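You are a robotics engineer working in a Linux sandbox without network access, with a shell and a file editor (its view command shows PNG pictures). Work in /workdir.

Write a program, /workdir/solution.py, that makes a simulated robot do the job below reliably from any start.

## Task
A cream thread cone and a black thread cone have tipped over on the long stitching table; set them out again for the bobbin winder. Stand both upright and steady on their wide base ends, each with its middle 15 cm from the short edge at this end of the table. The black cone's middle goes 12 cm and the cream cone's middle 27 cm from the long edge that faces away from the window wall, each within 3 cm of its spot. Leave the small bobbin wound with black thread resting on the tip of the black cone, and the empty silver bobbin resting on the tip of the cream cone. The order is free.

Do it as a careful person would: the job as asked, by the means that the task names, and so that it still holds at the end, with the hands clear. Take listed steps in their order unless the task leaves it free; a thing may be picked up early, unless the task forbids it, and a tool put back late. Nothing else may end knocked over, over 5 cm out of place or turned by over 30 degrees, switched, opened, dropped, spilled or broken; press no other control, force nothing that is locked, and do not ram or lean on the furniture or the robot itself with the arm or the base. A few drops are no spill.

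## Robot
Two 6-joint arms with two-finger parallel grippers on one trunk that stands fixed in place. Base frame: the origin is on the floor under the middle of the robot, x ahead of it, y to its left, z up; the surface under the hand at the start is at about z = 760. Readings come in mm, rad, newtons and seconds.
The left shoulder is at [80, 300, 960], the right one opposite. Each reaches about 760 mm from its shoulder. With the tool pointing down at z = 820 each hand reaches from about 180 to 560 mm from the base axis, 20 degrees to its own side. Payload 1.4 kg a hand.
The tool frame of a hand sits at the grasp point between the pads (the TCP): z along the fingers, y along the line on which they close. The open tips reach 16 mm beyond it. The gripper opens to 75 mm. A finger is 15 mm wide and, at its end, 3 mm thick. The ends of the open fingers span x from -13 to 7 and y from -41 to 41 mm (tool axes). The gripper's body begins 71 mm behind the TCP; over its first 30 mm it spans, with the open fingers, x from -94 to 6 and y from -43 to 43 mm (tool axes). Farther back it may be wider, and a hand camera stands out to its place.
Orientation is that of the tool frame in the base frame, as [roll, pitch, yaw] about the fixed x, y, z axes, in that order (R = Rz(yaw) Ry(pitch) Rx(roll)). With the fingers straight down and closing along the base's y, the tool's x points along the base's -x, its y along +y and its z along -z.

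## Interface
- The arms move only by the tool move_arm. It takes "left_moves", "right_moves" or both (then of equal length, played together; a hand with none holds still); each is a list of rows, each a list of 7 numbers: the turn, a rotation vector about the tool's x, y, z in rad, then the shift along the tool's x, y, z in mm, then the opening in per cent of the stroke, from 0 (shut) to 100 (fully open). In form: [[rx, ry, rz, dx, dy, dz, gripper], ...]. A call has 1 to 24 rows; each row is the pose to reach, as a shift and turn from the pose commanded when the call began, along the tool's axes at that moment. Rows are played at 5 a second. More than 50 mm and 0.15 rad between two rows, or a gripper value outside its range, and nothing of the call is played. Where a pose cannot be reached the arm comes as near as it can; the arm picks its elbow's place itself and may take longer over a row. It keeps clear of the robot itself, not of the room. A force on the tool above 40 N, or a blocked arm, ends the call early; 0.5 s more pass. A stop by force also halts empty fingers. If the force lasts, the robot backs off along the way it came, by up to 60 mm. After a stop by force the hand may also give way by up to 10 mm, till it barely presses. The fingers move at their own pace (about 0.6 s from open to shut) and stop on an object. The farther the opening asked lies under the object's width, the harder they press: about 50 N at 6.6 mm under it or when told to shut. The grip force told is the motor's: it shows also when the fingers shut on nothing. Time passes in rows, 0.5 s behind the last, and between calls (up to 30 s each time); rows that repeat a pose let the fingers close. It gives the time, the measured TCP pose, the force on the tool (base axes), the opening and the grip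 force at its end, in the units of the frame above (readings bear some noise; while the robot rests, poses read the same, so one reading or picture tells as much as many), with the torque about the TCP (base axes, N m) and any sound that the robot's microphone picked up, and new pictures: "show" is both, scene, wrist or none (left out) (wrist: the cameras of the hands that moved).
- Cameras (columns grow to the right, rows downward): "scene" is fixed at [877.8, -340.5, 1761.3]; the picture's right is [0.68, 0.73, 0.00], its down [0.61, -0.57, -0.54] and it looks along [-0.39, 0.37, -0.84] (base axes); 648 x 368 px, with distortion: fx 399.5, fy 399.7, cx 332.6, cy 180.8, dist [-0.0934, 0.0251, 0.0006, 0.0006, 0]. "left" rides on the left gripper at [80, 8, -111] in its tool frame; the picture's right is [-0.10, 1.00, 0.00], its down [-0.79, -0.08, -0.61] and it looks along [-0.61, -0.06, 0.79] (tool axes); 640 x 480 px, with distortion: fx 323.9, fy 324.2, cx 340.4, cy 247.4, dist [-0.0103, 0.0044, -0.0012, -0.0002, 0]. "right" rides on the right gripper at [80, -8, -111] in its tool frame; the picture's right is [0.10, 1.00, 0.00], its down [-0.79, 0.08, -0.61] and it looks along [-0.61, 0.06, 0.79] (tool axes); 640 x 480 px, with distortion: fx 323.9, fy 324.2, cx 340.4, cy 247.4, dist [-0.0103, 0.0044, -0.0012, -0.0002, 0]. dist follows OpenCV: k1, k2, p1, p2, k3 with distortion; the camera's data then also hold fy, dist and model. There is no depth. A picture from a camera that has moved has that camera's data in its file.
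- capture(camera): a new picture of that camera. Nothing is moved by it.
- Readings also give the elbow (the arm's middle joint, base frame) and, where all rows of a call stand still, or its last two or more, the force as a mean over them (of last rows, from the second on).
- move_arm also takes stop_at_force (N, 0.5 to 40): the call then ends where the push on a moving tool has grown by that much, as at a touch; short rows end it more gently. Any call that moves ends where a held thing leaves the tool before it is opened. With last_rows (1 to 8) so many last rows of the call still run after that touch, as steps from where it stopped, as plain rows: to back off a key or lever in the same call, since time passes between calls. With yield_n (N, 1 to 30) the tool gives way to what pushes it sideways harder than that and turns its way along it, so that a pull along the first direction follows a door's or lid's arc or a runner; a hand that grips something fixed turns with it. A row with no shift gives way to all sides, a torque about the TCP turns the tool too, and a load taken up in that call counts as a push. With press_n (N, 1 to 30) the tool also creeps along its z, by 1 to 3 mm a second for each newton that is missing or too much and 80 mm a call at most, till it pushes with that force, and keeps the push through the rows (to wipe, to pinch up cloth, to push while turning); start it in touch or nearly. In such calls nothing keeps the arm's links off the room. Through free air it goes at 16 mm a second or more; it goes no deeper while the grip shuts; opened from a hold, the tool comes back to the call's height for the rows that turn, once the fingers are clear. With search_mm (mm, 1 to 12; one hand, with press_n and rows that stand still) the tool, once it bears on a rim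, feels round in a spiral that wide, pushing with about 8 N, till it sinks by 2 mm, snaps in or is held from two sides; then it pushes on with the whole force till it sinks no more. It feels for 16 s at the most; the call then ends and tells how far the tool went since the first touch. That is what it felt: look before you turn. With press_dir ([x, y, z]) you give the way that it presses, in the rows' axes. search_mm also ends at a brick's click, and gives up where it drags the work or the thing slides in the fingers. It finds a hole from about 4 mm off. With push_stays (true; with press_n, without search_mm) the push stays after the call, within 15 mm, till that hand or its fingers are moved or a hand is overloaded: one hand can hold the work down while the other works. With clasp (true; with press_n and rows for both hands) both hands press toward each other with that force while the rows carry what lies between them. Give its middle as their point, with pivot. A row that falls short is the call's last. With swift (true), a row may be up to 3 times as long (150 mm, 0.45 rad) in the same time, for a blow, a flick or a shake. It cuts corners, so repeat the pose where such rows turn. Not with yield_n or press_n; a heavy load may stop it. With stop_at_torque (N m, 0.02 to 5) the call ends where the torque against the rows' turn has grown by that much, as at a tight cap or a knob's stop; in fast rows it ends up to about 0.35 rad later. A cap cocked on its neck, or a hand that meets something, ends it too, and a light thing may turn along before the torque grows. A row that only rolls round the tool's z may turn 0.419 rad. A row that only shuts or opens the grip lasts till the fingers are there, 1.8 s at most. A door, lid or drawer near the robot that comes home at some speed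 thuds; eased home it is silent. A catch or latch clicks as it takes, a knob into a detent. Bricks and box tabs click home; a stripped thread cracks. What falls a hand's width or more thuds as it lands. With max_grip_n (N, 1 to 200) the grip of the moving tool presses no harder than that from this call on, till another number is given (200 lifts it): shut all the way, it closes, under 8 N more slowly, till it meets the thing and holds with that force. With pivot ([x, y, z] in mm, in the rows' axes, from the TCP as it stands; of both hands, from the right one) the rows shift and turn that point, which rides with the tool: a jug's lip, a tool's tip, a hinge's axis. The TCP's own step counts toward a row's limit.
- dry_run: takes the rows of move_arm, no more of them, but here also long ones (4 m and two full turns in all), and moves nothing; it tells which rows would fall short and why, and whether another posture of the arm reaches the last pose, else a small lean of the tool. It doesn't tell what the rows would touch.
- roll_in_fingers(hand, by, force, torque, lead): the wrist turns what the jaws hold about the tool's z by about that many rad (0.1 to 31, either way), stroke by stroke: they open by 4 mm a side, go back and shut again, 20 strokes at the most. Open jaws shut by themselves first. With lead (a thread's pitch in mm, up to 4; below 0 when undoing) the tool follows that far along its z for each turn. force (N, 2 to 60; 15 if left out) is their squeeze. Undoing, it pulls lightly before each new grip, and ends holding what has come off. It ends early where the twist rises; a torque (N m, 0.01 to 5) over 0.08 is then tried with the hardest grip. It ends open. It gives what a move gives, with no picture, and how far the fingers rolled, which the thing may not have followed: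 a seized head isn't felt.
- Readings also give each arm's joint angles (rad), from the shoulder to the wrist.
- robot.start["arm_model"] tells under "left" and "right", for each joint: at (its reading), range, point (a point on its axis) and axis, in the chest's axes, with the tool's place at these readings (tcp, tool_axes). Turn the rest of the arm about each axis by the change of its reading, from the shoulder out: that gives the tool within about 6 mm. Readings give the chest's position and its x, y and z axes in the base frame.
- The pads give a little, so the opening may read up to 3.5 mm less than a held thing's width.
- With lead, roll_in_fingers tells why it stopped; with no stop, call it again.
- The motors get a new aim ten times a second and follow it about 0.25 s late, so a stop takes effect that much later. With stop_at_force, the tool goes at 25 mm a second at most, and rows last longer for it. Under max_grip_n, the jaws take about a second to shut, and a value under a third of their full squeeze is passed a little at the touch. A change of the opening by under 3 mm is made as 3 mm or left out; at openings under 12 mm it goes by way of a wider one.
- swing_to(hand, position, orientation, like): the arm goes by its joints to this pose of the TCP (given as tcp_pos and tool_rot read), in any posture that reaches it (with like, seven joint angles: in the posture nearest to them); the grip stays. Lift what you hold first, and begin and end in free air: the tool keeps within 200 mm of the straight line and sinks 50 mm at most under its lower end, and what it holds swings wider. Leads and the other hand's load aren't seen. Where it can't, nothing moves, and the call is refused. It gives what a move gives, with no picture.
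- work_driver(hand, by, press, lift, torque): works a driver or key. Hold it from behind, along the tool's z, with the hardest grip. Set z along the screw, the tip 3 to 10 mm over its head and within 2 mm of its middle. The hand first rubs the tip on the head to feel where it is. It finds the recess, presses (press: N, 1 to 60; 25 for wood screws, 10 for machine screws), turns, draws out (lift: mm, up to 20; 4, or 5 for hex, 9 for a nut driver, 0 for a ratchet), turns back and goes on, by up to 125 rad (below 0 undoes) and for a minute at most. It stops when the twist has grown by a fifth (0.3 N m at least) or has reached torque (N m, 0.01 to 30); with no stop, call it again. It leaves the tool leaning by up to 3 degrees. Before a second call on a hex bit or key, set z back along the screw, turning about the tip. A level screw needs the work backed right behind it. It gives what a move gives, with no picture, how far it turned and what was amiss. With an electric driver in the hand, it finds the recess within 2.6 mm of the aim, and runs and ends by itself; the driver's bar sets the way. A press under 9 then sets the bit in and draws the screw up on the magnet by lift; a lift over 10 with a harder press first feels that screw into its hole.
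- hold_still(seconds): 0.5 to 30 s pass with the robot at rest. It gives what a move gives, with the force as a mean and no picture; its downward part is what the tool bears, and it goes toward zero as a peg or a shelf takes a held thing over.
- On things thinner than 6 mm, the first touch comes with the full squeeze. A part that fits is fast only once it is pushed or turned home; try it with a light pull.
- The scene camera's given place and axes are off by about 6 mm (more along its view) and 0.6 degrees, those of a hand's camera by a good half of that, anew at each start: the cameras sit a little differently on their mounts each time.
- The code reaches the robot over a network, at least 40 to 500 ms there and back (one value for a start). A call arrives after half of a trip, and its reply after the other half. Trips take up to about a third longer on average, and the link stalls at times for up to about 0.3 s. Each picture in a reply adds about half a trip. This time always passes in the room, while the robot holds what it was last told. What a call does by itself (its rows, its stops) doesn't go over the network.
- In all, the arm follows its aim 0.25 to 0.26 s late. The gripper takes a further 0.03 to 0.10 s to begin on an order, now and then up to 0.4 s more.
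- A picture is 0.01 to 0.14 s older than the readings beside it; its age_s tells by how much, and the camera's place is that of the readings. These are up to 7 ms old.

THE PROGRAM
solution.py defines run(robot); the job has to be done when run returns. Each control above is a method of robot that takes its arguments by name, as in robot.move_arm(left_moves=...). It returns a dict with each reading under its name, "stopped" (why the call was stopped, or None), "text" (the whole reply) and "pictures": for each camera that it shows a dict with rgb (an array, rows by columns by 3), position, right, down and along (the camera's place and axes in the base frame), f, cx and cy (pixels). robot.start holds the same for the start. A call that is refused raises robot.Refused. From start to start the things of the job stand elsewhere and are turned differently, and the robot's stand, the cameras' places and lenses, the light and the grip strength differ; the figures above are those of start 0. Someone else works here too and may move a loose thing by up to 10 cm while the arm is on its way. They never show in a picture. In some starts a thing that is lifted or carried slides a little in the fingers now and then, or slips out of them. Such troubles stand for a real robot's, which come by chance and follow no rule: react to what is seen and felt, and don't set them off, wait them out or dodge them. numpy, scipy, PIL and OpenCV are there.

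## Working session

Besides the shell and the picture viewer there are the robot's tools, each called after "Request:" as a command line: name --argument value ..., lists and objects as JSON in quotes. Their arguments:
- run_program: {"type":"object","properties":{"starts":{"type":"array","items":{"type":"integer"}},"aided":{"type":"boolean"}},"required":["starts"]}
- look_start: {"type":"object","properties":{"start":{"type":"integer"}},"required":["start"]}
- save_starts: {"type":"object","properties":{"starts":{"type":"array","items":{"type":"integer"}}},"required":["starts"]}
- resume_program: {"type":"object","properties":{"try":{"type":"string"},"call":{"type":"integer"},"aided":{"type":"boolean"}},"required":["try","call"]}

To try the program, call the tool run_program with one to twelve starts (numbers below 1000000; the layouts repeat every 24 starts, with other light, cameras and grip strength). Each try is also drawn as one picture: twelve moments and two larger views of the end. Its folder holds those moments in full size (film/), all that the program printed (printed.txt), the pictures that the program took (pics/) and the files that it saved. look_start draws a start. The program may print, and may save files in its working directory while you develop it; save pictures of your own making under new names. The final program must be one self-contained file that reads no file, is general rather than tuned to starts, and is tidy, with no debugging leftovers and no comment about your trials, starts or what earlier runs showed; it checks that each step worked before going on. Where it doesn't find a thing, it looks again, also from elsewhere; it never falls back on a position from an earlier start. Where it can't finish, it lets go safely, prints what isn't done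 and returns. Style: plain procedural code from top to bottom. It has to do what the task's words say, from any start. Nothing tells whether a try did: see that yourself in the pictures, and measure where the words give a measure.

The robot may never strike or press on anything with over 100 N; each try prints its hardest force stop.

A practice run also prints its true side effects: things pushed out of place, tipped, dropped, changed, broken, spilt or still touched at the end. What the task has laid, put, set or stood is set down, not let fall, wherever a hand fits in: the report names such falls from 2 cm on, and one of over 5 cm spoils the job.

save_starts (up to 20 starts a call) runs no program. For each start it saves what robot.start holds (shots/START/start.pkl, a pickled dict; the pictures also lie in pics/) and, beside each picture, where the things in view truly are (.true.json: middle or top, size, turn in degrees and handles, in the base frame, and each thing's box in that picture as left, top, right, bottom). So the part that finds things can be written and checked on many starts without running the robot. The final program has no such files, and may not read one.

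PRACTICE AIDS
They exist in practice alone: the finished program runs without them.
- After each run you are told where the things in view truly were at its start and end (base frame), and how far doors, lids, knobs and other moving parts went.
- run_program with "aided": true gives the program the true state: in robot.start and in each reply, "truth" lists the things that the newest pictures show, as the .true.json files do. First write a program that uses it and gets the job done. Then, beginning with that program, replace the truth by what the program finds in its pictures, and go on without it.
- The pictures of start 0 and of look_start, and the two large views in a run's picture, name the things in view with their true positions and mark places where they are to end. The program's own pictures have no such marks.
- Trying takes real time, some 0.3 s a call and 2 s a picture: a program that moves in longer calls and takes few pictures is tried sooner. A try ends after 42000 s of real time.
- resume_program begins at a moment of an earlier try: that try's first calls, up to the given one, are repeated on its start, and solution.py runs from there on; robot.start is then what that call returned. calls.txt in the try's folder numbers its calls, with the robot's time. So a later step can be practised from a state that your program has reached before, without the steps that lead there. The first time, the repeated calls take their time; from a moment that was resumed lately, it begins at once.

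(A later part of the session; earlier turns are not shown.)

```bash
cd /workdir/dev; cat p3_find.py
```

```text
# ---------------------------------------------------------------- what the pictures show

def colours_at(view, points):
    """The colours at these points; NaN where the picture does not show them."""
    pixels = project(view, points)
    shown = in_picture(view, pixels) & (sample(view.hidden, pixels) == 0)
    return np.where(shown[..., None], sample(view.rgb, pixels), np.nan)


def white_in(view):
    pixels = view.rgb[::4, ::4].reshape(-1, 3)
    return np.median(pixels[pixels.min(1) >= np.percentile(pixels.min(1), 85)], axis=0)


def is_coloured(view, colours):
    """Whether these are strong colours, once the camera's colour cast is taken out."""
    white = white_in(view)
    colours = colours * white.mean() / white
    return colours.max(-1) - colours.min(-1) > 0.3 * (colours.max(-1) + 25.0)


def step_up(view, points, inward):
    """How much lighter a picture is a step inward of these points than outward; 0 where it does not show them."""
    inner, outer = (colours_at(view, points + sign * inward).mean(-1) for sign in (1, -1))
    return np.nan_to_num((inner - outer) / (inner + outer + 60.0))


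def rough_table_in(view):
    """The corner where the near short edge meets the long edge away from the window, and the table's axes."""
    origin, white = np.array([0.0, 450.0, TABLE_Z]), np.percentile(view.rgb.mean(2), 95)
    along, across = np.arange(80.0, 800.0, 4.0), np.arange(0.0, 1200.0, 4.0)
    grid = np.stack(np.broadcast_arrays(along[:, None], across, 0.0), -1)
    width, options = int(TABLE_WIDTH / 4.0), []
    for angle in np.radians(np.arange(-15.0, 15.1, 1.5)):
        axes = np.diag([1.0, -1.0, 1.0]) @ turn("z", angle)
        points = origin + grid @ axes
        end, side = (np.tanh(5 * step_up(view, points, 8.0 * axes[k])) for k in (0, 1))
        end = np.cumsum(end * np.nan_to_num(colours_at(view, points + 20.0 * axes[0]).mean(-1) / white) ** 2, 1)
        side = np.cumsum(side[::-1], 0)[::-1]
        window_side = 0.6 * side[:, width:]  # it counts less, since the rail may look like it
        score = (end[:, width:] - end[:, :-width] + side[:, :-width] - window_side)[:len(along) // 2]
        options.append((score.max(), points[np.unravel_index(score.argmax(), score.shape)], axes))
    return max(options, key=lambda option: option[0])[1:]


def table_in(view):
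    """The table's corner and axes, fitted to the two edges there; None unless both are plain to see."""
    corner, axes = rough_table_in(view)
    short, long = np.arange(15.0, TABLE_WIDTH - 10.0, 6.0), np.arange(15.0, 370.0, 6.0)
    edge, runs = np.repeat([0, 1], [len(short), len(long)]), np.r_[short, long]
    slopes = np.column_stack([1 - edge, edge, runs * (2 * edge - 1)])
    for reach in (32.0, 12.0, 6.0):
        offsets, inward = np.arange(-reach, reach + 0.1, 0.5), axes[edge, None]
        rim = corner + runs[:, None] * axes[1 - edge]
        steps = step_up(view, rim[:, None] + offsets[:, None] * inward, 2.5 * inward)
        misses = offsets[steps.argmax(1)]
        weights = found = (steps.max(1) > 0.1) & (np.abs(misses) < reach)
        for _ in range(6):
            shift = np.linalg.lstsq(slopes * weights[:, None], misses * weights, rcond=None)[0]
            weights = found / np.hypot(1, (slopes @ shift - misses) / 1.5)
        corner, axes = corner + shift[:2] @ axes[:2], axes @ turn("z", shift[2])
    shown = np.bincount(edge, np.isfinite(colours_at(view, rim)[:, 0]))
    if np.any(np.bincount(edge, found) < np.maximum(0.6 * shown, 10)):
        return None
    return corner - TOP_INSET * (axes[0] + axes[1]), axes


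def lightness(view, points):
    """From -1 where a picture is dark to 1 where it is as light as the table; NaN where it does not show the points."""
    return np.tanh(4.0 * (colours_at(view, points).mean(-1) / np.percentile(view.rgb[::4, ::4].mean(2), 95) - 0.6))


def set_right(job, view):
    """Shift and turn a hand's view till the table's three edges lie where it shows them; gives whether they do."""
    short, long = np.arange(15.0, TABLE_WIDTH - 10.0, 6.0), np.arange(15.0, 360.0, 4.0)
    rim = np.vstack([on_table(job, *edge, -BEVEL) for edge in ((0.0, short), (long, 0.0), (long, TABLE_WIDTH))])
    edge = np.repeat([0, 1, 2], [len(short), len(long), len(long)])
    inward = (job.table_axes[[0, 1, 1]] * [[1.0], [1.0], [-1.0]])[edge]
    position, axes, change, stiffness = view.position, view.axes, np.zeros(6), np.diag(9.0 / TABLE_LOOSENESS ** 2)
    for reach in np.geomspace(140.0, 6.0, 10):
        offsets, span = np.linspace(-reach, reach, 61), (2.5 + reach / 20) * inward[:, None]
        lines = rim[:, None] + offsets[:, None] * inward[:, None]
        steps = np.nan_to_num(lightness(view, lines + span) - lightness(view, lines - span))
        light_outside = np.nancumsum(lightness(view, lines), axis=1) * reach / 750
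        best = np.arange(len(rim)), np.argmax(steps - light_outside, axis=1)
        misses, found, rays = offsets[best[1]], steps[best] > 0.3, lines[best] - view.position
        gains = np.outer(np.sum(rays * inward, axis=1) / rays[:, 2], UP) - inward
        slopes, step = np.hstack([gains, np.cross(rays, gains)]), np.zeros(6)
        for scale in np.geomspace(reach, 1.0 + reach / 20, 8):
            weights = found / (1 + np.square((slopes @ step - misses) / scale))
            step = np.linalg.solve(slopes.T @ (weights[:, None] * slopes) + stiffness,
                                   slopes.T @ (weights * misses) - stiffness @ change)
        change = change + step
        view.position, view.axes = position + change[:3], Rotation.from_rotvec(change[3:]).apply(axes)
    view.hand = None  # its place no longer hangs on the hand's readings
    return np.bincount(edge, found & (np.abs(misses) < 2.5)).min() >= 35


def table_grid(job, step):
    """Places on the part of the table that the arms can work on, and a little beyond its edges."""
    along, across = np.meshgrid(np.arange(-25.0, 580.0, step), np.arange(-25.0, TABLE_WIDTH, step))
    return on_table(job, along.ravel(), across.ravel())


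def clutter_in(job, view):
    """Balls for the coloured things on the table: they stand wherever a whole column looks coloured."""
    places = table_grid(job, 25.0)
    places = places[table_margin(job, places) > 0]
    taken = places[is_coloured(view, colours_at(view, places[:, None] + np.outer([6, 40, 75], UP))).all(1)]
    return np.vstack([balls(taken + height * UP, 20.0) for height in (20.0, 50.0, 80.0, 105.0)])


def band_pixels(view, thing, lower, upper):
    """Pixels that show a round thing between two rims (height, radius)."""
    towards = unit(np.cross(thing.axis, np.cross(view.position - thing.centre, thing.axis)))
    angles = np.linspace(-np.pi, np.pi, 36, endpoint=False)[:, None]
    outward = np.cos(angles) * towards + np.sin(angles) * np.cross(thing.axis, towards)
    normals = unit((upper[0] - lower[0]) * outward + (lower[1] - upper[1]) * thing.axis)
    points = np.array([thing.centre + height * thing.axis + radius * outward
                       for height, radius in np.linspace(lower, upper, 8)[1:-1]])
    pixels = project(view, points[np.sum(unit(view.position - points) * normals, -1) > 0.3])
    return pixels[in_picture(view, pixels) & (sample(view.hidden, pixels) == 0)]


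def is_plain(view, thing):
    """Whether a fit looks as plain as a cone's side or a bobbin's top, unlike print or a heap of things."""
    pixels = band_pixels(view, thing, *(CONE[1:3] if thing.shape is CONE else [(5.75, 9.5), (5.75, 0.0)]))
    return np.sum(np.linalg.norm(sample(view.edges, pixels), axis=-1) > 1.5) < max(len(pixels) / 3, 4)


def cone_name(view, cone):
    """'black' or 'cream', by how light and how yellow the thread is beside the table; None if it is neither."""
    thread = sample(view.rgb, np.vstack([band_pixels(view, cone, *CONE[k:k + 2]) for k in (1, 2)]))
    if len(thread) < 9 or is_coloured(view, np.median(thread, axis=0)):
        return None
    white = white_in(view)
    not_overexposed = view.rgb[(view.rgb.max(2) < 245) & (view.rgb.min(2) > 0.55 * white.min())]
    cast = np.median(np.vstack([not_overexposed, white]), axis=0)
    red, green, blue = np.median(thread, axis=0) / cast * cast.mean() / white.mean()
    creaminess = (red + green + blue) / 3 + 5.0 * ((red + green) / 2 - blue)
    return "black" if creaminess < 0.34 else "cream" if creaminess > 0.39 else None


def sound_fits(view, found, apart):
    """Those of these fits that are good, the best first, without any that is the same thing again."""
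    kept = []
    for thing in sorted(found, key=lambda thing: -thing.merit):
        off_rays = [np.cross(thing.centre - other.centre, unit(other.centre - view.position)) for other in kept]
        if thing.score > FIRST_MATCH and is_plain(view, thing) and all(np.linalg.norm(v) > apart for v in off_rays):
            kept.append(thing)
    return kept


def cones_in(view, places):
    """The cones that lie or stand on these places of the table."""
    colours = colours_at(view, places + LYING_HEIGHT * UP)
    grey = places[np.isfinite(colours[:, 0]) & ~is_coloured(view, colours)]
    lying = [lying_axis(heading) for heading in np.radians(np.arange(0, 360, 9))]
    return sound_fits(view, search(view, CONE, grey + LYING_HEIGHT * UP, lying, 6.0, 6)
                      + search(view, CONE, places + CONE[-1, 0] * UP, [UP], 6.0, 3), 38.0)


def bobbins_in(view, places):
    return sound_fits(view, search(view, SOME_BOBBIN, places + SOME_BOBBIN[-1, 0] * UP, [UP], 2.5, 7), 16.0)


def is_side_view(view, thing):
    return unit(view.position - thing.centre)[2] < np.sin(np.radians(22.0))


def sight(view, thing, radius):
    """Where a picture shows a thing that should be within this radius of its noted place; else None.

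    From the side a bobbin shows which one it is, and then its size tells how far off it is.
    """
    is_cone = thing.shape is CONE
    if not is_cone and is_side_view(view, thing):
        ray = unit(thing.centre - view.position)
        centres = grid_round(thing.centre, radius, 2.0, np.linalg.svd(ray[None])[2][1:])
        found = [bobbin for shape, depth in product(BOBBINS.values(), (-14.0, 0.0, 14.0))
                 for bobbin in search(view, shape, centres + depth * ray, [UP], 2.0, 1, SIDE_LOOSENESS)]
    else:
        found = [fit(view, thing, looseness(view, thing.centre))]
        if found[0].score < 0.6:
            step = 4.0 if is_cone else 2.0
            axes = [thing.axis] if stands(thing) else [turn("z", angle) @ thing.axis for angle in (-0.1, 0.0, 0.1)]
            found += search(view, thing.shape, grid_round(thing.centre, radius, step), axes, step, 2)
    for other in sorted(found, key=lambda other: -other.score):
        doubt = np.interp(level_distance(other.centre, thing.centre), (15.0, 55.0), (BOBBIN_MATCH, FIRST_MATCH))
        if other.score > (CONE_MATCH if is_cone else doubt) and is_plain(view, other):
            return other
    return None


def bobbin_on_tip(view, cone, name):
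    """The bobbin that rests on this cone's tip; else None. Off the middle, the bare tip may look like one."""
    seat = seat_on(cone)
    for bobbin in search(view, BOBBINS[name], grid_round(seat, 12.0, 2.0), [cone.axis], 2.0, 3,
                         np.array([10.0, 10.0, 1.5, 0.02, 0.02, 0.2])):
        off_middle = np.linalg.norm(bobbin.centre - seat)
        if off_middle < 13.0 and bobbin.score > TIP_MATCH + 0.01 * off_middle:
            return bobbin
    return None


def hide(view, cone):
    """Keep a cone, and what may rest on its tip, from being taken for something else."""
    heights = np.array([-52.0, -38.0, -22.0, -5.0, 12.0, 30.0, 52.0, 64.0])
    cover(view, balls(cone.centre + np.outer(heights, cone.axis), [32, 31, 30, 28, 26, 25, 15, 16]))


def take_in(job, view):
    """Note the clutter, cones and bobbins that a hand's picture shows; gives the names of the things seen.

    The bobbins look alike: each gets the name of the nearest one known, and the fingers tell later which it is.
    """
    def in_sight(places):
        return places[np.linalg.norm(places - view.position, axis=1) < 2.0 * (view.position[2] - TABLE_Z) + 60.0]

    job.clutter["hand"] = clutter_in(job, view)
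    view, seen = SimpleNamespace(**{**vars(view), "hidden": view.hidden.copy()}), {}
    for name in SPOTS.keys() & job.done:
        hide(view, sight(view, job.things[name], 50.0) or job.things[name])
    if SPOTS.keys() - job.done:
        for cone in cones_in(view, in_sight(table_grid(job, 6.0))):
            name = cone_name(view, cone)
            if name is not None and name not in job.done:
                seen.setdefault(name, cone)
            hide(view, cone)
    for bobbin in bobbins_in(view, in_sight(table_grid(job, 2.5))):
        apart = {name: level_distance(job.things[name].centre, bobbin.centre) if name in job.things else 90.0
                 for name in CONE_OF if name not in job.done and name not in seen}
        if apart and min(apart.values()) < 140.0:
            seen[min(apart, key=apart.get)] = bobbin
    job.things.update(seen)
    return seen.keys()


# ---------------------------------------------------------------- looking round

def find_table(job):
    """Find the table in the scene camera's picture; if the arms are in the way, they move and it looks again."""
    for shifts in ((0.0, 0.0), (110.0, 110.0), (-110.0, 110.0)):
        for hand, shift in zip(SIDE, shifts):
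            park(job, hand, np.array([0.0, shift, 0.0]))
        view = look(job, "scene")
        table = table_in(view)
        if table is not None:
            job.corner, job.table_axes = table
            post = on_table(job, *RAIL_POST, np.arange(0.0, RAIL_HEIGHT, 20.0))
            bar = on_table(job, np.arange(RAIL_POST[0], 800.0, 20.0), RAIL_POST[1], RAIL_HEIGHT)
            job.rail = balls(np.vstack([post, bar]), 25.0)
            job.clutter["scene"] = clutter_in(job, view)
            return


def look_from(job, hand, place, axes):
    make_way(job, hand)
    job.opening[hand] = STROKE
    travel(job, hand, place, axes)
    return look(job, hand)


def look_at(job, target, side, height, hands=tuple(SIDE)):
    """A picture of a place from a hand at this height over the table, facing as nearly as it can to this side."""
    options = []
    for hand in hands:
        around = obstacles(job, hand)
        for heading, lean in product(np.radians(np.arange(-90, 91, 15)), np.radians((0, 15, 30, 45))):
            axes = tool_axes(heading, lean)
            place = target + axes[:, 2] * (TABLE_Z + height - target[2]) / axes[2, 2]
            room = room_at(job, hand, [place], axes, STROKE, around)
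            if room > 15.0:
                cost = abs(heading - side) + abs(lean - 0.3) + effort(job, hand, place, axes) - min(room, 40.0) / 40
                options.append((cost, hand, place, axes))
    if not options:
        return None
    return look_from(job, *min(options, key=lambda option: option[0])[1:])


def survey(job):
    """Look over the table, from its end to where the arms' reach ends."""
    for along in WIDE_LOOKS:
        view = look_at(job, on_table(job, along, TABLE_WIDTH / 2), LOOKING_SIDES[0], 220.0)
        if view is not None:
            take_in(job, view)


def hunt(job, name):
    """Look for a thing where it was last, then all over the table, from far and near and from several sides."""
    targets = [(job.last_seen.pop(name), 170.0)] if name in job.last_seen else []
    targets += [(on_table(job, along, TABLE_WIDTH / 2), 220.0) for along in WIDE_LOOKS[::-1]]
    targets += [(on_table(job, *place), 170.0) for place in product((80.0, 240.0, 400.0), (450.0, 290.0, 110.0))]
    for side, (target, height) in product(LOOKING_SIDES, targets):
        view = look_at(job, target, side, height)
        if view is not None and name in take_in(job, view):
            return True
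    return False


def views_of(job, name, hand=None):
    """Pictures of a standing cone, one by one: from where this hand is, then from several sides."""
    if hand is not None:
        yield look(job, hand)
    for side in LOOKING_SIDES:
        view = look_at(job, job.things[name].centre + 20.0 * UP, side, 190.0)
        if view is not None:
            yield view


def overviews(job):
    """Pictures of the table's whole end, one by one, from a hand as high as it gets, set right by the table's edges."""
    for lean, across in OVERVIEWS:
        axes = tool_axes(0.0, lean)
        for height, hand in product(np.arange(400.0, 290.0, -10.0), SIDE):
            place = on_table(job, -height * np.tan(lean + 0.13), across, height) - axes @ CAMERA_IN_TOOL
            if room_at(job, hand, [place], axes, STROKE, obstacles(job, hand)) > 15.0:
                view = look_from(job, hand, place, axes)
                if set_right(job, view):
                    yield view
                break


def footing(view, cone):
    """How well the foot of a standing cone fits: an edge belongs at its rim, and none across the thread above it."""
    towards = unit((view.position - cone.centre) * [1, 1, 0])
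    outward = np.array([turn("z", angle) @ towards for angle in np.linspace(-0.8, 0.8, 9)])[:, None]
    heights = np.arange(-65.0, 21.0, 2.5)[:, None]
    pixels = project(view, cone.centre + heights * UP + np.interp(heights, *CONE.T) * outward)
    match = edge_match(sample(view.edges, pixels), unit(pixels[:, -1:] - pixels[:, :1]))
    match *= sample(view.hidden, pixels) == 0
    return np.mean(match[:, :5].max(1) - match[:, 8:].max(1))


def shift_table(job, shift):
    """Shift all that the scene camera has shown, to suit a hand that is not quite where it reads."""
    shift = shift * [1, 1, 0]
    job.scene_shift = job.scene_shift + shift
    job.corner = job.corner + shift
    job.rail = job.rail + np.r_[shift, 0.0]
    job.clutter["scene"] = job.clutter["scene"] + np.r_[shift, 0.0]


def upright(cone):
    """This cone as it would stand on the table."""
    return Thing(shape=CONE, centre=cone.centre * [1, 1, 0] + (TABLE_Z + CONE[-1, 0]) * UP, axis=UP)


def align_with_scene(job, cone):
    """Shift the table so that it lies to this held cone as the scene camera shows it, if that is plausible."""
    view, centre = look(job, "scene"), upright(cone).centre
    found = search(view, CONE, grid_round(centre, 40.0, 3.0), [UP], 3.0, 5)
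    seen = max(found, key=lambda other: other.merit + 0.3 * footing(view, other), default=None)
    if seen and seen.score > HELD_MATCH and level_distance(job.scene_shift + centre, seen.centre) < SCENE_ERROR:
        shift_table(job, centre - seen.centre)


def align_with_overview(job, cone):
    """Shift the table so that it lies to this standing cone as one picture of both shows; gives whether one does."""
    for view in overviews(job):
        seen = sight(view, upright(cone), 70.0)
        if seen is not None:
            shift_table(job, cone.centre - seen.centre)
            return True
    return False
```

```bash
cd /workdir/dev; cat p4_job.py
```

```text
# ---------------------------------------------------------------- choosing how to take and put down

def favoured_side(job, name):
    """Each new attempt comes from another side."""
    return LOOKING_SIDES[job.attempts[name] % len(LOOKING_SIDES)]


def grasps(thing, side):
    """The ways to take a thing: cost, place of the TCP, axes of the tool and opening of the fingers."""
    all_round = np.radians(np.arange(-180, 180, 8))
    if thing.shape is not CONE:
        table_tilt = Rotation.from_rotvec(np.cross(UP, thing.axis)).as_matrix()
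        leans = np.radians((-7, 0, 8, 15, 23, 30, 38, 45, 49))
        for heading, lean, opening in product(all_round, leans, (48.0, 38.0)):
            axes = table_tilt @ tool_axes(heading, lean)
            glare = 2.5 * max(np.sin(GLARE_HEADING) - np.sin(heading), 0.0)
            cost = max(1.2 * lean, 0.8 - 2.0 * lean) + 0.4 * abs(heading - side) + glare - opening / 30
            yield cost, thing.centre - axes @ BOBBIN_IN_TOOL, axes, opening
    elif stands(thing):
        for heading, lean in product(all_round, np.radians((15, 30))):
            yield lean + 0.4 * abs(heading - side), thing.centre + 20.0 * thing.axis, tool_axes(heading, lean), STROKE
    else:
        to_base = np.arctan2(-thing.axis[1], -thing.axis[0])
        leans, skews = np.radians((-45, -30, -15, 0, 15, 30, 45, 52)), np.radians((0, -8, 8, -15, 15))
        for flip, lean, skew, roll, opening in product((0.0, np.pi), leans, skews, (0.0, -0.3, 0.3), (STROKE, 66.0)):
            axes = Rotation.from_rotvec(roll * thing.axis).as_matrix() @ tool_axes(to_base + flip + skew, lean)
            cost = max(0.5 * (0.8 - lean), 7.0 * (lean - 0.8)) + 2.0 * abs(skew) + 1.5 * abs(roll) - opening / 30
            yield cost, thing.centre + 14.0 * thing.axis + (3.0 + 12.0 * abs(roll)) * UP, axes, opening


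def back_off(thing, axes):
    """From the grasp to where the hand hovers over a thing and sees it."""
    if thing.shape is not CONE:
        return 32.0 * UP - 14.0 * axes[:, 2]
    return 60.0 * UP - 20.0 * axes[:, 2] if stands(thing) else 40.0 * UP - 40.0 * axes[:, 2]


def least_room(job, name):
    """The clearance that is asked for; a thing that proves hard to get at is given less."""
    return max(AMPLE_ROOM - 4.0 * job.attempts[name], -8.0)


def free_places(job, hand, name, height):
    """Places out of the way, first those that are handy for this arm, have much room and keep it off the rail."""
    along, across = np.meshgrid(np.arange(70.0, 340.0, 45.0), np.arange(70.0, 480.0, 45.0))
    places, post, foot = on_table(job, along.ravel(), across.ravel(), height), on_table(job, *RAIL_POST), arm_foot(hand)
    keep_off = [spot(job, other) for other in SPOTS] + [post]
    keep_off += [thing.centre for other, thing in job.things.items() if other != name]
    apart = np.min([level_distance(places, place) for place in keep_off], axis=0)
    past_post = np.abs(np.cross(unit((places - foot) * [1, 1, 0]), post - foot)[:, 2])
    costs = (np.square((level_distance(places, foot) - 410.0) / 130) - np.minimum(apart, 170.0) / 40
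             + np.maximum(130.0 - past_post, 0.0) / 10)
    return [places[k] for k in np.argsort(costs) if apart[k] > 125.0]


def releases(job, hand, name, load, axes, errand, least, headroom):
    """Poses of the tool that put its load down for this errand with at least this room: the best for each place.

    The errands are "spot" for a cone, "tip" for a bobbin, and "aside" for either, much as it is turned.
    """
    if load.shape is not CONE:
        axes = axes @ turn("y", max(lean_of(axes) - np.radians(45.0), 0.0))  # keeps the camera off the table
    axis, but = axes @ load.axis, [name]
    if errand != "aside":
        tilt = max(np.arccos(min(axis[2], 1.0)) - (SEEMING_TILT if errand == "tip" else 0.0), 0.0)
        axes = Rotation.from_rotvec(unit(np.cross(axis, UP)) * tilt).as_matrix() @ axes
    if errand == "aside":
        goals = free_places(job, hand, name, -lowest(Thing(shape=load.shape, centre=np.zeros(3), axis=axis)))
    elif errand == "spot":
        goals = [spot(job, name)]
    elif CONE_OF[name] in job.done and lean_of(axes) < np.radians(35.0):
        goals, but = [seat_on(job.things[CONE_OF[name]])], [name, CONE_OF[name]]
    else:
        return
    around = obstacles(job, hand, but) + [0, 0, 0, 12.0 if errand == "aside" else 0.0]
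    opening = STROKE if load.shape is CONE else 48.0
    for centre in goals:
        options = []
        for spin in np.radians(np.arange(0, 360, 8)):
            turned = turn("z", spin) @ axes
            place, pointing = centre - turned @ load.centre, turned @ load.axis
            room = room_at(job, hand, place + np.outer([0.0, 0.6, 1.0], headroom * UP), turned, opening, around, load)
            if room > least:
                if pointing[2] < 0.5:
                    askew = 3.0 * abs(np.arctan2(-pointing[1], -pointing[0]) - bearing(hand, centre))
                else:
                    askew = 0.4 * abs(heading_of(turned))
                options.append((askew - min(room, 30.0) / 20, place, turned))
        if options:
            yield min(options, key=lambda option: option[0])[1:]


def plan_grasp(job, name, errands):
    """The best grasp of a thing for the first of these errands that can be done, with ample room if any; else None."""
    thing, least, options = job.things[name], least_room(job, name), []
    for hand in SIDE:
        around = obstacles(job, hand, [name])
        for cost, place, axes, opening in grasps(thing, favoured_side(job, name)):
            way = [place + share * back_off(thing, axes) for share in (0.0, 0.4, 1.0)]
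            room = room_at(job, hand, way, axes, opening, around)
            if room > least:
                cost += effort(job, hand, place, axes) - min(room, 10.0) / 15 - min(room, 25.0) / 40
                options.append(SimpleNamespace(cost=cost, room=room, hand=hand, place=place, axes=axes,
                                               opening=opening))
    for least, errand in product(sorted({AMPLE_ROOM, least}, reverse=True), errands):
        tried = set()
        for grasp in sorted((grasp for grasp in options if grasp.room > least), key=lambda grasp: grasp.cost):
            load = in_tool(thing, grasp.place, grasp.axes)
            sort = (grasp.hand, round(np.arctan2(load.axis[0], load.axis[2]) / 0.12))
            if sort not in tried and any(releases(job, grasp.hand, name, load, grasp.axes, errand, least, 60.0)):
                return grasp
            tried.add(sort)
    return None


# ---------------------------------------------------------------- taking and putting down

def forget(job, name):
    job.done.discard(name)
    if name in job.things:
        job.last_seen[name] = job.things.pop(name).centre


def neighbours(job, name):
    """The names of this thing and of those near it."""
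    return {other for other, thing in job.things.items() if level_distance(thing.centre, job.things[name].centre) < 150}


def sight_again(job, view, name, radius):
    """Bring the note of a thing up to date from this picture."""
    thing = sight(view, job.things[name], radius)
    if thing is None:
        forget(job, name)
        raise Setback(f"the {TITLES[name]} is not where it was")
    job.things[name] = thing
    return thing


def look_closely(job, name, side, hands):
    view = look_at(job, job.things[name].centre, max(side, GLARE_HEADING), 140.0, hands)
    if view is not None and name not in take_in(job, view):
        sight_again(job, view, name, 60.0)


def hover_over(job, name, errands):
    """Bring a hand over a thing, first high and then low, planning anew till what it sees agrees with its plan."""
    hand = None
    for count in range(6):
        grasp, before = plan_grasp(job, name, errands), job.things[name]
        if grasp is None and count == 0:
            look_closely(job, name, favoured_side(job, name), SIDE)
            continue
        if grasp is None:
            for other in neighbours(job, name) - job.done:
                forget(job, other)
            raise Setback(f"there is no room to take the {TITLES[name]}")
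        if grasp.hand != hand:
            hand = grasp.hand
            look_closely(job, name, heading_of(grasp.axes), [hand])
            continue
        make_way(job, hand)
        job.opening[hand] = grasp.opening
        travel(job, hand, grasp.place + back_off(before, grasp.axes), grasp.axes)
        view = look(job, hand)
        for other in neighbours(job, name) - {name}:
            job.things[other] = sight(view, job.things[other], 25.0) or job.things[other]
        thing = sight_again(job, view, name, 35.0)
        grasp.place = grasp.place + thing.centre - before.centre
        room = room_at(job, hand, [grasp.place], grasp.axes, grasp.opening, obstacles(job, hand, [name]))
        if (level_distance(thing.centre, before.centre) < 22.0 and room > least_room(job, name) - count
                and (thing.shape is not CONE or thing.axis @ before.axis > np.cos(0.12))):
            return grasp
    raise Setback(f"the {TITLES[name]} is somewhere else at each look")


def reach_round(job, name, grasp):
    """Lower the open fingers round a thing, till their camera shows it between them; a bobbin's go onto the table."""
    hand, axes, thing = grasp.hand, grasp.axes, job.things[name]
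    offset, is_cone = grasp.place - thing.centre, thing.shape is CONE
    job.opening[hand] = grasp.opening
    for count in range(5):
        glide(job, hand, thing.centre + offset + 0.45 * back_off(thing, axes), axes, within=4.0)
        if count == 0:
            thing = sight_again(job, look(job, hand), name, 20.0)
        if is_cone:
            glide(job, hand, thing.centre + offset, axes, within=4.0)
        else:
            touch_down(job, hand, thing.centre + offset, axes)
        view, (place, reached) = look(job, hand), read_pose(job, hand)
        thing = sight_again(job, view, name, 20.0)
        if thing.shape is SOME_BOBBIN:  # its size is not known, but it rests where the fingers touch
            end = FINGER_END + [0, grasp.opening / 2, 0]
            touch = min(place + np.vstack([end, end * [1, -1, 1]]) @ reached.T, key=thing.axis.dot)
            thing.centre = onto_plane(view, thing.centre, touch + SOME_BOBBIN[-1, 0] * thing.axis, thing.axis)
        miss = np.abs(turn("z", -heading_of(axes)) @ (thing.centre + offset - place))
        if np.all(miss < ([12.0, 8.0, 15.0] if is_cone else [4.0 + 0.5 * count, 6.0, 6.0 + count])):
            return thing
    raise Setback(f"the fingers do not get round the {TITLES[name]}")


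def name_by_feel(job, name, width):
    """Which bobbin is in the fingers; if it is the other one, their notes change places."""
    felt = "empty" if width > BETWEEN_BOBBINS else "wound"
    if felt == name or felt in job.done:
        return name
    for notes in (job.things, job.last_seen):
        notes.pop(name, None)
        if felt in notes:
            notes[name] = notes.pop(felt)
    return felt


def pick_up(job, name, errands):
    """Take a thing and lift it a little; gives the hand that holds it."""
    grasp = hover_over(job, name, errands)
    hand, thing, is_cone = grasp.hand, reach_round(job, name, grasp), name in SPOTS
    relax(job, hand)
    forget(job, name)
    set_fingers(job, hand, 0.0, max_grip_n=40.0 if is_cone else 20.0)
    width = job.reply[hand + "_opening"]
    if not (40.0 < width < 62.0 if is_cone else 20.0 < width < 28.0):
        raise Setback(f"the fingers missed the {TITLES[name]}")
    job.held = name if is_cone else name_by_feel(job, name, width)
    load = in_tool(thing, *read_pose(job, hand))
    job.load[hand] = Thing(shape=BOBBINS.get(job.held, CONE), centre=load.centre * [1, 0, 1], axis=load.axis)
    rise(job, hand, 45.0 if is_cone else 28.0)
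    check_load(job, hand)
    return hand


def check_load(job, hand):
    """Make sure that the load is still held, and see how it sits in the fingers now; gives the picture."""
    if job.reply[hand + "_opening"] < 10.0:
        raise Setback(f"the {TITLES[job.held]} has slipped out")
    view, (place, axes) = look(job, hand), read_pose(job, hand)
    load, loose = placed(job.load[hand], place, axes), np.array([6.0, 6.0, 6.0, 0.1, 0.1, 0.1])
    fits = [fit(view, load, loose)]
    if fits[0].score < 0.5:
        step = 4.0 if load.shape is CONE else 2.0
        swung = Rotation.from_rotvec(np.outer(np.arange(-0.5, 0.51, 0.1), axes[:, 1])).apply(load.axis)
        fits += search(view, load.shape, grid_round(load.centre, 5 * step, step, axes.T[::2]), swung, step, 2, loose)
    fits[0].score += 0.05
    seen = max(fits, key=lambda thing: thing.score)
    if seen.score > CONE_MATCH:
        job.load[hand] = in_tool(seen, place, axes)
    return view


def carry(job, hand, errand):
    """Bring the load over its place for this errand; gives the pose that puts it down, or None if there is none."""
    least, headroom = least_room(job, job.held) - 4.0, 45.0 if job.held in SPOTS else 35.0
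    for place, axes in releases(job, hand, job.held, job.load[hand], job.aim[hand][1], errand, least, headroom):
        path = route(job, hand, place + headroom * UP, axes)
        if path is not None:
            go_along(job, hand, path)
            check_load(job, hand)
            return place, axes
    return None


def let_go(job, hand):
    """Open the fingers round what has been set down and lift them off it.

    They leave a bobbin only just open: their ends may rest on the cone's tip and would drag it along.
    """
    relax(job, hand)
    thing = placed(job.load[hand], *read_pose(job, hand))
    is_cone = thing.shape is CONE
    job.things[job.held] = thing if is_cone else Thing(shape=SOME_BOBBIN, centre=thing.centre, axis=UP)
    job.held = job.load[hand] = None
    set_fingers(job, hand, STROKE if is_cone else job.reply[hand + "_opening"] + 7.0)
    if not is_cone:
        rise(job, hand, 12.0)
        job.opening[hand] = 48.0
    rise(job, hand, 80.0 if is_cone else 30.0)


def lower_to_table(job, hand):
    place, axes = read_pose(job, hand)
    place = place - (lowest(placed(job.load[hand], place, axes)) - TABLE_Z) * UP
    touch_down(job, hand, place, axes)


def put_aside(job, hand):
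    if carry(job, hand, "aside") is None:
        raise Setback(f"there is no free place for the {TITLES[job.held]}")
    lower_to_table(job, hand)
    let_go(job, hand)


def recover(job):
    """After a setback: set down what is still held, free the fingers and lift the hands."""
    def set_down_here(job, hand):
        lower_to_table(job, hand)
        let_go(job, hand)

    def draw_back(job, hand):
        if job.opening[hand] == 0.0 and job.reply[hand + "_opening"] > 10.0:
            set_fingers(job, hand, min(job.reply[hand + "_opening"] + 20.0, STROKE))
        job.load[hand] = None
        if read_pose(job, hand)[0][2] < TABLE_Z + 135.0:
            rise(job, hand, 60.0)

    for hand, step in product(SIDE, (put_aside, set_down_here, draw_back)):
        if job.load[hand] is not None and job.reply[hand + "_opening"] < 10.0:
            job.last_seen[job.held] = read_pose(job, hand)[0] * [1, 1, 0] + TABLE_Z * UP
            job.load[hand] = None
        if step is draw_back or job.load[hand] is not None:
            try:
                step(job, hand)
            except Setback as trouble:
                print(f"While drawing back: {trouble}.")
    job.held = None


# ---------------------------------------------------------------- the job

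def off_spot(job, name, cone):
    return level_distance(cone.centre, spot(job, name))


def check_cone(job, name, hand=None):
    """See from a hand that a cone stands, and that it is the right one."""
    for view in views_of(job, name, hand):
        cone = sight(view, job.things[name], 60.0)
        if cone is not None and stands(cone) and cone_name(view, cone) in (name, None):
            job.things[name] = cone
            return
    forget(job, name)
    raise Setback(f"the {TITLES[name]} does not stand where it was put")


def check_spot(job, name, allowed):
    """A standing cone is done when an overview shows it on its spot; if none shows it, the hand's word counts."""
    job.done.discard(name)
    seen = align_with_overview(job, job.things[name])
    miss = off_spot(job, name, job.things[name])
    if miss > (allowed if seen else 2 * allowed):
        job.misses[name] = job.things[name].centre - spot(job, name)
        raise Setback(f"the {TITLES[name]} stands {miss:.0f} mm off its spot")
    job.done.add(name)


def check_bobbin(job, name, hand=None):
    """A bobbin is done when a hand's camera shows it well on its cone's tip."""
    stood = False
    for view in views_of(job, CONE_OF[name], hand):
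        cone = sight(view, job.things[CONE_OF[name]], 60.0)
        stood = stood or cone is not None
        bobbin = cone and bobbin_on_tip(view, cone, name)
        if bobbin is not None:
            job.things.update({CONE_OF[name]: cone, name: bobbin})
            forget(job, name)
            job.done.add(name)
            return
    for lost in [name] if stood else [name, CONE_OF[name]]:
        forget(job, lost)
    raise Setback(f"the {TITLES[name]} does not rest on the tip")


def set_cone(job, name):
    """Stand a cone on its spot, once the bobbins that it would crowd are out of the way."""
    for lost in (CONE_OF.keys() & job.last_seen) - job.things.keys() - job.done:
        hunt(job, lost)
    for _ in CONE_OF:
        crowding = [other for other in CONE_OF if other in job.things.keys() - job.done
                    and off_spot(job, name, job.things[other]) < 115.0]
        if crowding and job.attempts[name] < 4:
            put_aside(job, pick_up(job, crowding[0], ["aside"]))
    hand = pick_up(job, name, ["spot", "aside"] if job.attempts[name] else ["spot"])
    stood_off = name in job.misses
    if stood_off:  # how far off it stood tells where the spot is for this hand, unless it was moved since
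        felt_spot = job.last_seen[name] - job.misses.pop(name)
        if level_distance(felt_spot, spot(job, name)) < 35.0:
            shift_table(job, felt_spot - spot(job, name))
    for tries_left in (2, 1, 0):
        pose = carry(job, hand, "spot")
        if pose is None:
            return put_aside(job, hand)
        touch_down(job, hand, spot(job, name) - pose[1] @ job.load[hand].centre, pose[1])
        cone = placed(job.load[hand], *read_pose(job, hand))
        if not stood_off:
            align_with_scene(job, cone)
        if off_spot(job, name, cone) < 11.0 or not tries_left:
            break
        rise(job, hand, 40.0)
    let_go(job, hand)
    check_cone(job, name, hand)
    check_spot(job, name, 18.0)


def place_over_tip(job, hand, height=None):
    """Where the tool has to be for the held bobbin to rest on the middle of its cone's tip, as its camera sees both.

    height is that of the tool when the bobbin bore on the tip, which is surer than the picture's depth.
    """
    view, (place, axes) = check_load(job, hand), read_pose(job, hand)
    bobbin = placed(job.load[hand], place, axes)
    cover(view, balls(bobbin.centre, 13.5))
    seat = seat_on(sight_again(job, view, CONE_OF[job.held], 40.0))
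    if height is not None:
        seat = onto_plane(view, seat, bobbin.centre + (height - place[2]) * UP, UP)
    return place + seat - bobbin.centre


def set_bobbin(job, name):
    """Rest a bobbin on its cone's tip; one that has to be taken awkwardly is first put where it is handier."""
    hand = pick_up(job, name, ["tip", "aside"])
    name = job.held
    pose = carry(job, hand, "tip")
    if pose is None:
        return put_aside(job, hand)
    place, axes = place_over_tip(job, hand), pose[1]
    glide(job, hand, place + 12.0 * UP, axes, within=2.5)
    place = place_over_tip(job, hand)
    glide(job, hand, place + 6.0 * UP, axes, within=2.0)
    touch_down(job, hand, place, axes)
    height = read_pose(job, hand)[0][2] - 0.5
    for allowed in (3.0, 3.0, 3.5, 4.0, 5.0, 6.0):
        relax(job, hand)  # pressed, the cone leans
        place, reached = place_over_tip(job, hand, height), read_pose(job, hand)[0]
        if level_distance(place, reached) < allowed and abs(reached[2] - height) < allowed:
            let_go(job, hand)
            return check_bobbin(job, name, hand)
        rise(job, hand, 8.0)
        glide(job, hand, place + 6.0 * UP, axes, within=2.0)
        glide(job, hand, place - 1.0 * UP, axes, pace=7.0)
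    raise Setback(f"the {TITLES[name]} does not come onto the middle of the tip")


def review(job):
    """See that all that was done still holds."""
    for name, cone in CONE_OF.items():
        if name in job.done and cone in job.done:
            check_bobbin(job, name)
        elif cone in job.done:
            check_cone(job, cone)
    for name in SPOTS:
        if name in job.done:
            check_spot(job, name, 25.0)


def next_thing(job):
    """The cones come first, and a bobbin only when its cone stands; None when nothing more can be done."""
    waiting = [name for name in TITLES if name not in job.done and job.attempts[name] < MOST_ATTEMPTS
               and (name in SPOTS or CONE_OF[name] in job.done)]
    return min(waiting, key=lambda name: (name not in SPOTS, job.attempts[name], name not in job.things), default=None)


def attend_to(job, name):
    if name not in job.things and not hunt(job, name):
        job.attempts[name] = MOST_ATTEMPTS
        raise Setback(f"the {TITLES[name]} is nowhere to be seen")
    try:
        (set_cone if name in SPOTS else set_bobbin)(job, name)
    finally:
        job.attempts[name] += 1


def try_to(job, step, *arguments):
    try:
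        step(job, *arguments)
    except (Setback, job.robot.Refused) as trouble:
        print(f"Setback: {trouble}.")
        recover(job)
        return False
    return True


def run(robot):
    job = SimpleNamespace(
        robot=robot, reply=robot.start, aim={}, rest={}, opening=dict.fromkeys(SIDE, STROKE), load=dict.fromkeys(SIDE),
        held=None, mount_errors={hand: [] for hand in SIDE}, scene_shift=np.zeros(3), corner=None, table_axes=None,
        rail=np.zeros((0, 4)), clutter={}, things={}, last_seen={}, misses={}, done=set(),
        attempts=dict.fromkeys(TITLES, 0))
    for hand in SIDE:
        job.aim[hand] = read_pose(job, hand)
        job.rest[hand] = np.array([250.0, job.aim[hand][0][1], 940.0])
    try_to(job, find_table)
    if job.corner is None:
        print("Not done: the table is not to be seen, so nothing was moved.")
        return
    try_to(job, survey)
    for _ in range(4):
        while (name := next_thing(job)) is not None:
            try_to(job, attend_to, name)
        if try_to(job, review):
            break
    try_to(job, park_both)
    for name, title in TITLES.items():
        if name not in job.done:
            print(f"Not done: the {title} is not in its place.")
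```

```bash
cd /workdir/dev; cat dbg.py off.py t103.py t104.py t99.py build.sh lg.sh
```

```text
import pickle, time, copy
np.set_printoptions(precision=1, suppress=True, linewidth=220)
_D = SimpleNamespace(n=0, job=None, t0=time.time(), truth=None, fits=[])
_print = print


def log(*a):
    with open("log.txt", "a") as f:
        _print((f"[{_D.job.reply['time_s']:.0f}|{time.time() - _D.t0:.0f}] " if _D.job else "") + " ".join(map(str, a)).replace("np.float64", "").replace("array", ""), file=f)


def print(*a):
    log("PRINT", *a)
    _print(*a)


def _s(t):
    if t is None:
        return "None"
    return f"({getattr(t, 'score', 0):.2f} {t.centre} ax {(100 * t.axis).round().astype(int)})"


def _wrap(name, before=None, after=None):
    f = globals()[name]

    def g(*a, **k):
        if hasattr(a[0], "robot"):
            _D.job = a[0]
        if before:
            log(name, before(*a, **k))
        r = f(*a, **k)
        if after:
            log(name, "->", after(r, *a, **k))
        return r
    globals()[name] = g


_follow = follow


def follow(job, hand, poses, pace=30.0, **o):
    _D.job = job
    try:
        _follow(job, hand, poses, pace, **o)
    finally:
        r = job.reply
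        ex = {a: b for a, b in r.items() if not a.startswith(("left_", "right_", "chest", "left joints", "right joints")) and a not in ("pictures", "truth", "text", "taken", "time_s", "stopped")}
        p, R = read_pose(job, hand)
        log("      mv", hand, len(poses), "at", p, "defl", p - job.aim[hand][0], "F", r[hand + "_force"], "q2 %.2f" % joints_for(hand, p, R)[2], "op", r[hand + "_opening"], r[hand + "_grasp_force"], ("EXTRA", ex) if ex else "")


_look = look


def look(job, camera):
    _D.job = job
    robot, got = job.robot, {}
    smalls = []

    def capture(camera):
        got["r"] = robot.capture(camera=camera)
        smalls.append(cv2.resize(np.asarray(got["r"]["pictures"][camera]["rgb"], np.float32).mean(2), (160, 120), interpolation=cv2.INTER_AREA))
        return got["r"]
    job.robot = SimpleNamespace(capture=capture, hold_still=robot.hold_still)
    try:
        view = _look(job, camera)
    finally:
        job.robot = robot
    import inspect
    tag = [f.function for f in inspect.stack(0)[1:7] if f.function not in ("g", "look_at", "look_from", "views_of")][0]
    state = {k: v for k, v in vars(job).items() if k != "robot"}
    state["reply"] = {k: v for k, v in job.reply.items() if k not in ("pictures", "arm_model", "truth")}
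    v = {k: x for k, x in vars(view).items() if k not in ("edges", "rgb", "hidden", "glare")}
    pickle.dump(dict(job=state, view=v, rgb=cv2.imencode(".png", view.rgb)[1], hidden=cv2.imencode(".png", view.hidden)[1], truth=got["r"].get("truth")), open(f"v{_D.n:03d}_{camera}_{tag}.pkl", "wb"))
    log(f"  LOOK {_D.n} {camera} {tag}", [int(100 * np.percentile(np.abs(a / a.mean() - b / b.mean()), 99)) for a, b in zip(smalls, smalls[1:])], "TRUE " + "; ".join(f"{t['name'][:6]} {t['centre']} {t['tilt']}" for t in got["r"]["truth"] if "centre" in t and ('cone' in t['name'] or 'bobbin' in t['name'])) if got["r"].get("truth") else "")
    _D.n += 1
    _D.fits = []
    return view


_wrap("table_in", after=lambda r, v: r and (r[0], np.degrees(r[1][0, 1])))
_wrap("cones_in", after=lambda r, v, *a: " ".join(_s(t) + str(cone_name(v, t)) for t in r if t.score > .25))
_wrap("bobbins_in", after=lambda r, v, *a: " ".join(_s(t) for t in r))
_wrap("place_over_tip", after=lambda r, job, h, height=None: (height, r - read_pose(job, h)[0]))
_wrap("reach_round", after=lambda r, job, n, g: _s(in_tool(r, *read_pose(job, g.hand))))
_wrap("name_by_feel", after=lambda r, job, n, w: (n, w, r))
_fit = fit


def fit(view, guess, loose):
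    _D.fits.append(_fit(view, guess, loose))
    return _D.fits[-1]


_wrap("take_in", after=lambda r, job, v: (list(r), "clutter", len(job.clutter["hand"]) // 4, "mounts", {h: len(m) for h, m in job.mount_errors.items()}))
_wrap("sight", after=lambda r, v, t, rad: _s(r) + (f" moved {r.centre - t.centre}" if r else f" {[round(t.score, 2) for t in _D.fits[-3:]]}"))
_wrap("bobbin_on_tip", after=lambda r, v, c, n: _s(r) + (f" off {r.centre - seat_on(c)}" if r else ""))
_wrap("plan_grasp", after=lambda g, job, n, e: g and f"{n} {e} {g.hand} cost {g.cost:.2f} {g.place} head {np.degrees(heading_of(g.axes)):.0f} lean {np.degrees(np.arccos(-g.axes[2, 2])):.0f} op {g.opening} room {room_at(job, g.hand, [g.place], g.axes, g.opening, obstacles(job, g.hand, [n])):.0f}")
_wrap("carry", after=lambda r, job, h, e: r and f"{e} {r[0]} head {np.degrees(heading_of(r[1])):.0f} lean {np.degrees(np.arccos(-r[1][2, 2])):.0f}")
_wrap("check_load", after=lambda r, job, h: (_s(job.load[h]), [round(t.score, 2) for t in _D.fits]))
_wrap("set_right", after=lambda r, job, v: (r, v.position))
for _n in ("align_with_scene", "align_with_overview"):
  _wrap(_n, after=lambda r, job, c: (r, "shift", job.scene_shift, "corner", job.corner, {n: (c.centre - spot(job, n))[:2] for n in SPOTS if off_spot(job, n, c) < 80}))
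for _n in ("attend_to", "hunt", "pick_up", "put_aside", "let_go", "recover", "review", "touch_down", "check_cone", "check_bobbin", "check_spot"):
    _wrap(_n, before=lambda job, *a: "=== " + " ".join(str(x) for x in a if not isinstance(x, np.ndarray)))
_run = run


def run(robot):
    try:
        _run(robot)
    finally:
        log("END", _D.job.done, _D.job.attempts)
import sys,glob,pickle,json,time
sys.path.insert(0,'/workdir/dev')
from mont import mont
import os
for _p in ('p0_head','p1_motion','p2_vision','p3_find','p4_job'):
    if os.path.exists(f'/workdir/dev/{_p}.py'): exec(compile(open(f'/workdir/dev/{_p}.py').read(),_p,'exec'))
np.set_printoptions(precision=1,suppress=True,linewidth=220)
NS=SimpleNamespace
def true_corner(s):
    t=json.load(open(f'/workdir/shots/{s%24}/pics/000_scene.true.json'))['things']
    b=t[1]['centre'];return np.array([250+50*round((b[0]-634)/50),150+50*round((b[1]-65)/50),760.])
MOUNTS={}
def fake(r,s):
    job=NS(reply=r,robot=NS(capture=lambda camera:r),mount_errors=MOUNTS.setdefault(s,{h:[] for h in SIDE}),load={h:None for h in SIDE},scene_shift=np.zeros(3),corner=true_corner(s),table_axes=np.diag([1.,-1,1]),cones={},bobbins=[],clutter=np.zeros((0,4)))
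    job.rail=balls(np.vstack([on_table(job,*RAIL_POST,np.arange(0,450,20.0)),on_table(job,np.arange(100,900,20.0),RAIL_POST[1],450)]),25)
    return job
def snapview(f):
    r=pickle.load(open(f,'rb'));job=fake(r,int(f.split('start')[-1].split('/')[0].split('_')[0]))
    return job,look(job,list(r['pictures'])[0]),r.get('truth')
def startview(s,cam='scene'):
    r=pickle.load(open(f'/workdir/shots/{s}/start.pkl','rb'));job=fake(r,s)
    return job,look(job,cam),json.load(open(f'/workdir/shots/{s}/pics/000_scene.true.json'))['things']
def draw(view,things,k=2,crop=None,text=''):
    im=view.rgb[...,::-1].copy()
    e=view.hidden-cv2.erode(view.hidden,np.ones((3,3),np.uint8));im[e>0]=(255,128,0)
    im=cv2.resize(im,None,fx=k,fy=k,interpolation=cv2.INTER_CUBIC)
    for t,c in zip(things,[(0,0,255),(0,200,0),(255,0,255),(0,200,255)]*5):
        for p in outline_in_picture(view,t)[1]: cv2.circle(im,tuple(np.round(((p+.5)*k-.5)).astype(int).tolist()),1,c,-1)
    if crop is not None:
        im=cv2.getRectSubPix(im,(int(crop[2]*k),int(crop[3]*k)),(float(crop[0]*k),float(crop[1]*k)))
    cv2.putText(im,text,(4,14),0,0.5,(255,0,0),1)
    return im
def save(ims,cols,w=None): cv2.imwrite('/workdir/pics/m.png',mont(ims,cols,w))
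def load(f):
    d=pickle.load(open(f,'rb'));job=NS(**d['job']);v=NS(**d['view'])
    v.rgb=cv2.imdecode(d['rgb'],1);v.hidden=cv2.imdecode(d['hidden'],0);v.edges=sharp_edges(v.rgb);v.glare=glare_in(v.rgb)
    for t in [*job.things.values(),*[l for l in job.load.values() if l]]:
        if len(t.shape)==len(CONE): t.shape=CONE
    for t in job.things.values():
        if t.shape is not CONE: t.shape=SOME_BOBBIN
    T=[t for t in d['truth'] or [] if 'centre' in t and ('cone' in t['name'] or 'bobbin' in t['name'])]
    return job,v,T
def hand_views(pat='01[123]_*'): return [f for f in sorted(glob.glob(f'/workdir/runs/{pat}/v*.pkl')) if '_scene_' not in f]
def vf(run,n): return glob.glob(f'/workdir/runs/*{run}/v{n:03d}_*')[0]
def remask(job,v,hand):
    v.hidden[:]=0
    for h in SIDE:
        place,axes=read_pose(job,h);opening=job.reply[h+'_opening']
        if h==hand:
            finger = FINGER_CORNERS + [0, opening / 2, 0]
            for corners in (finger, finger * [1, -1, 1], BODY_CORNERS):
                cv2.fillConvexPoly(v.hidden, cv2.convexHull(np.round(project(v, place + corners @ axes.T)).astype(np.int32)), 1)
        else: cover(v, arm_balls(h, joints_for(h, place, axes), opening))
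    v.hidden = cv2.dilate(v.hidden, np.ones((5, 5), np.uint8))
from off import *
ims=[];E=[]
for f in sorted(glob.glob(f'/workdir/runs/{sys.argv[1]}/v*_overviews*')):
    job,v,T=load(f);s=int(f.split('start')[1][:3]);tc=true_corner(s);ok=set_right(job,v);out=[];S=[]
    for name in SPOTS:
        if name in job.things and stands(job.things[name]) and off_spot(job,name,job.things[name])<60:
            seen=sight(v,upright(job.things[name]),70.)
            t=min((np.array(t['centre'],float) for t in T if 'cone' in t['name']),key=lambda c:np.linalg.norm(c-spot(job,name)))
            if seen is None: out.append(f'{name} NONE');continue
            e=(job.table_axes@(seen.centre-job.corner)-(t-tc)*[1,-1,1])[:2];S.append(seen);E.append(e)
            out.append(f'{name} {seen.score:.2f} {e}')
    if len(sys.argv)<3 or not ok or 'NONE' in str(out) or any(np.abs(e).max()>4.5 for e in E[-len(S):]) or min(t.score for t in S)<.5:
        print(s,f.split('/')[-1][:10],ok,*out);ims.append(draw(v,S,2,(330,200,360,220),str(s)))
E=np.array(E);print(len(E),E.mean(0),E.std(0),np.abs(E).max(0))
if ims: save(ims[:12],3,520)
from off import *
src=open('p3_find.py').read();src=src[src.index('def lightness'):src.index('def table_grid')]
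exec(src.replace("        gains =","        H.append((project(view,lines[best][found]),project(view,rim)))\n        gains =").replace("    view.hand = None","    print(np.bincount(edge, found & (np.abs(misses) < 2.5)),change[:3],np.degrees(change[3:]))\n    view.hand = None"))
ims=[]
for run,n in eval(sys.argv[1]):
    H=[];job,v,T=load(vf(run,n));set_right(job,v)
    im=draw(v,[],1)
    for P,col in ((H[0][1][::3],(0,200,0)),(H[0][0],(0,0,255)),(H[-1][1][::3],(255,0,255))):
        for p in P: cv2.circle(im,tuple(np.round(p).astype(int).tolist()),1,col,-1)
    ims.append(im)
save(ims,2,700)
from off import *
src=open('n1.py').read();exec(src)
V=[load(f)+(f,) for f in sorted(glob.glob('/workdir/runs/030_*/v*right*'))]
def rel(v,c,ax): return ax@(v.position-c)
ref=[]
for k,(job,v,T,f) in enumerate(V):
    c,ax,n,ch=fit_table(v,job.corner,job.table_axes,(0.,600.),HAND_LOOSENESS,140.)
    ref.append((c,ax) if n.min()>30 else None)
def trial(label,s,reach=140.,loose=HAND_LOOSENESS):
    g=dict(globals());exec(s,g);rng=np.random.default_rng(1);res=np.zeros((3,3),int)
    for k,(job,v,T,f) in enumerate(V):
        for j in range(8):
            if ref[k] is None:
                c0,a0=job.corner+rng.normal(size=3)*[5,5,0],job.table_axes
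            else:
                S=Rotation.from_rotvec(rng.normal(size=3)*np.radians(4)).as_matrix()
                c0=v.position+S@(ref[k][0]-v.position)+rng.normal(size=3)*[15,15,5];a0=ref[k][1]@S.T
            c,ax,n,ch=g['fit_table'](v,c0,a0,(0.,600.),loose,reach)
            ok=n.min()>=30
            if ok and ref[k] is not None:
                p=ref[k][0]+np.array([150,200,60])@ref[k][1];p=onto_plane(v,p,c+60*ax[2],ax[2])
                bad=np.linalg.norm(ax@(p-c)-[150,200,60])>5
            else: bad=False
            res[k%3,2 if bad else 0 if ok else 1]+=1
    print(label,res.tolist(),flush=True)
trial('base',src)
print([k for k,r in enumerate(ref) if r is None])
#!/bin/bash
cd /workdir/dev
if [ "$1" = final ]; then cat p0_head.py p1_motion.py p2_vision.py p3_find.py p4_job.py > ../solution.py
else cat p0_head.py p1_motion.py p2_vision.py p3_find.py p4_job.py dbg.py > ../solution.py; fi
python3 -m py_compile ../solution.py && wc -l ../solution.py; rm -rf ../__pycache__
#!/bin/bash
# lg.sh run [from-regex] : condensed log ; T=1 keeps truth
f=$(ls -d /workdir/runs/*$1)/log.txt
if [ -n "$MV" ]; then cat $f; else grep -v -E "  mv |touch_down|sight -> None \[(0.0, )?0.0\]|_in -> $" $f; fi | if [ -n "$T" ]; then sed -E 's/\.0//g'; else sed -E 's/TRUE.*//'; fi | sed -E 's/, .mounts.*//; s/\|[0-9]+\]/]/' | awk -v p="${2:-.}" '$0~p{f=1} f' | cut -c1-${W:-170}
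```

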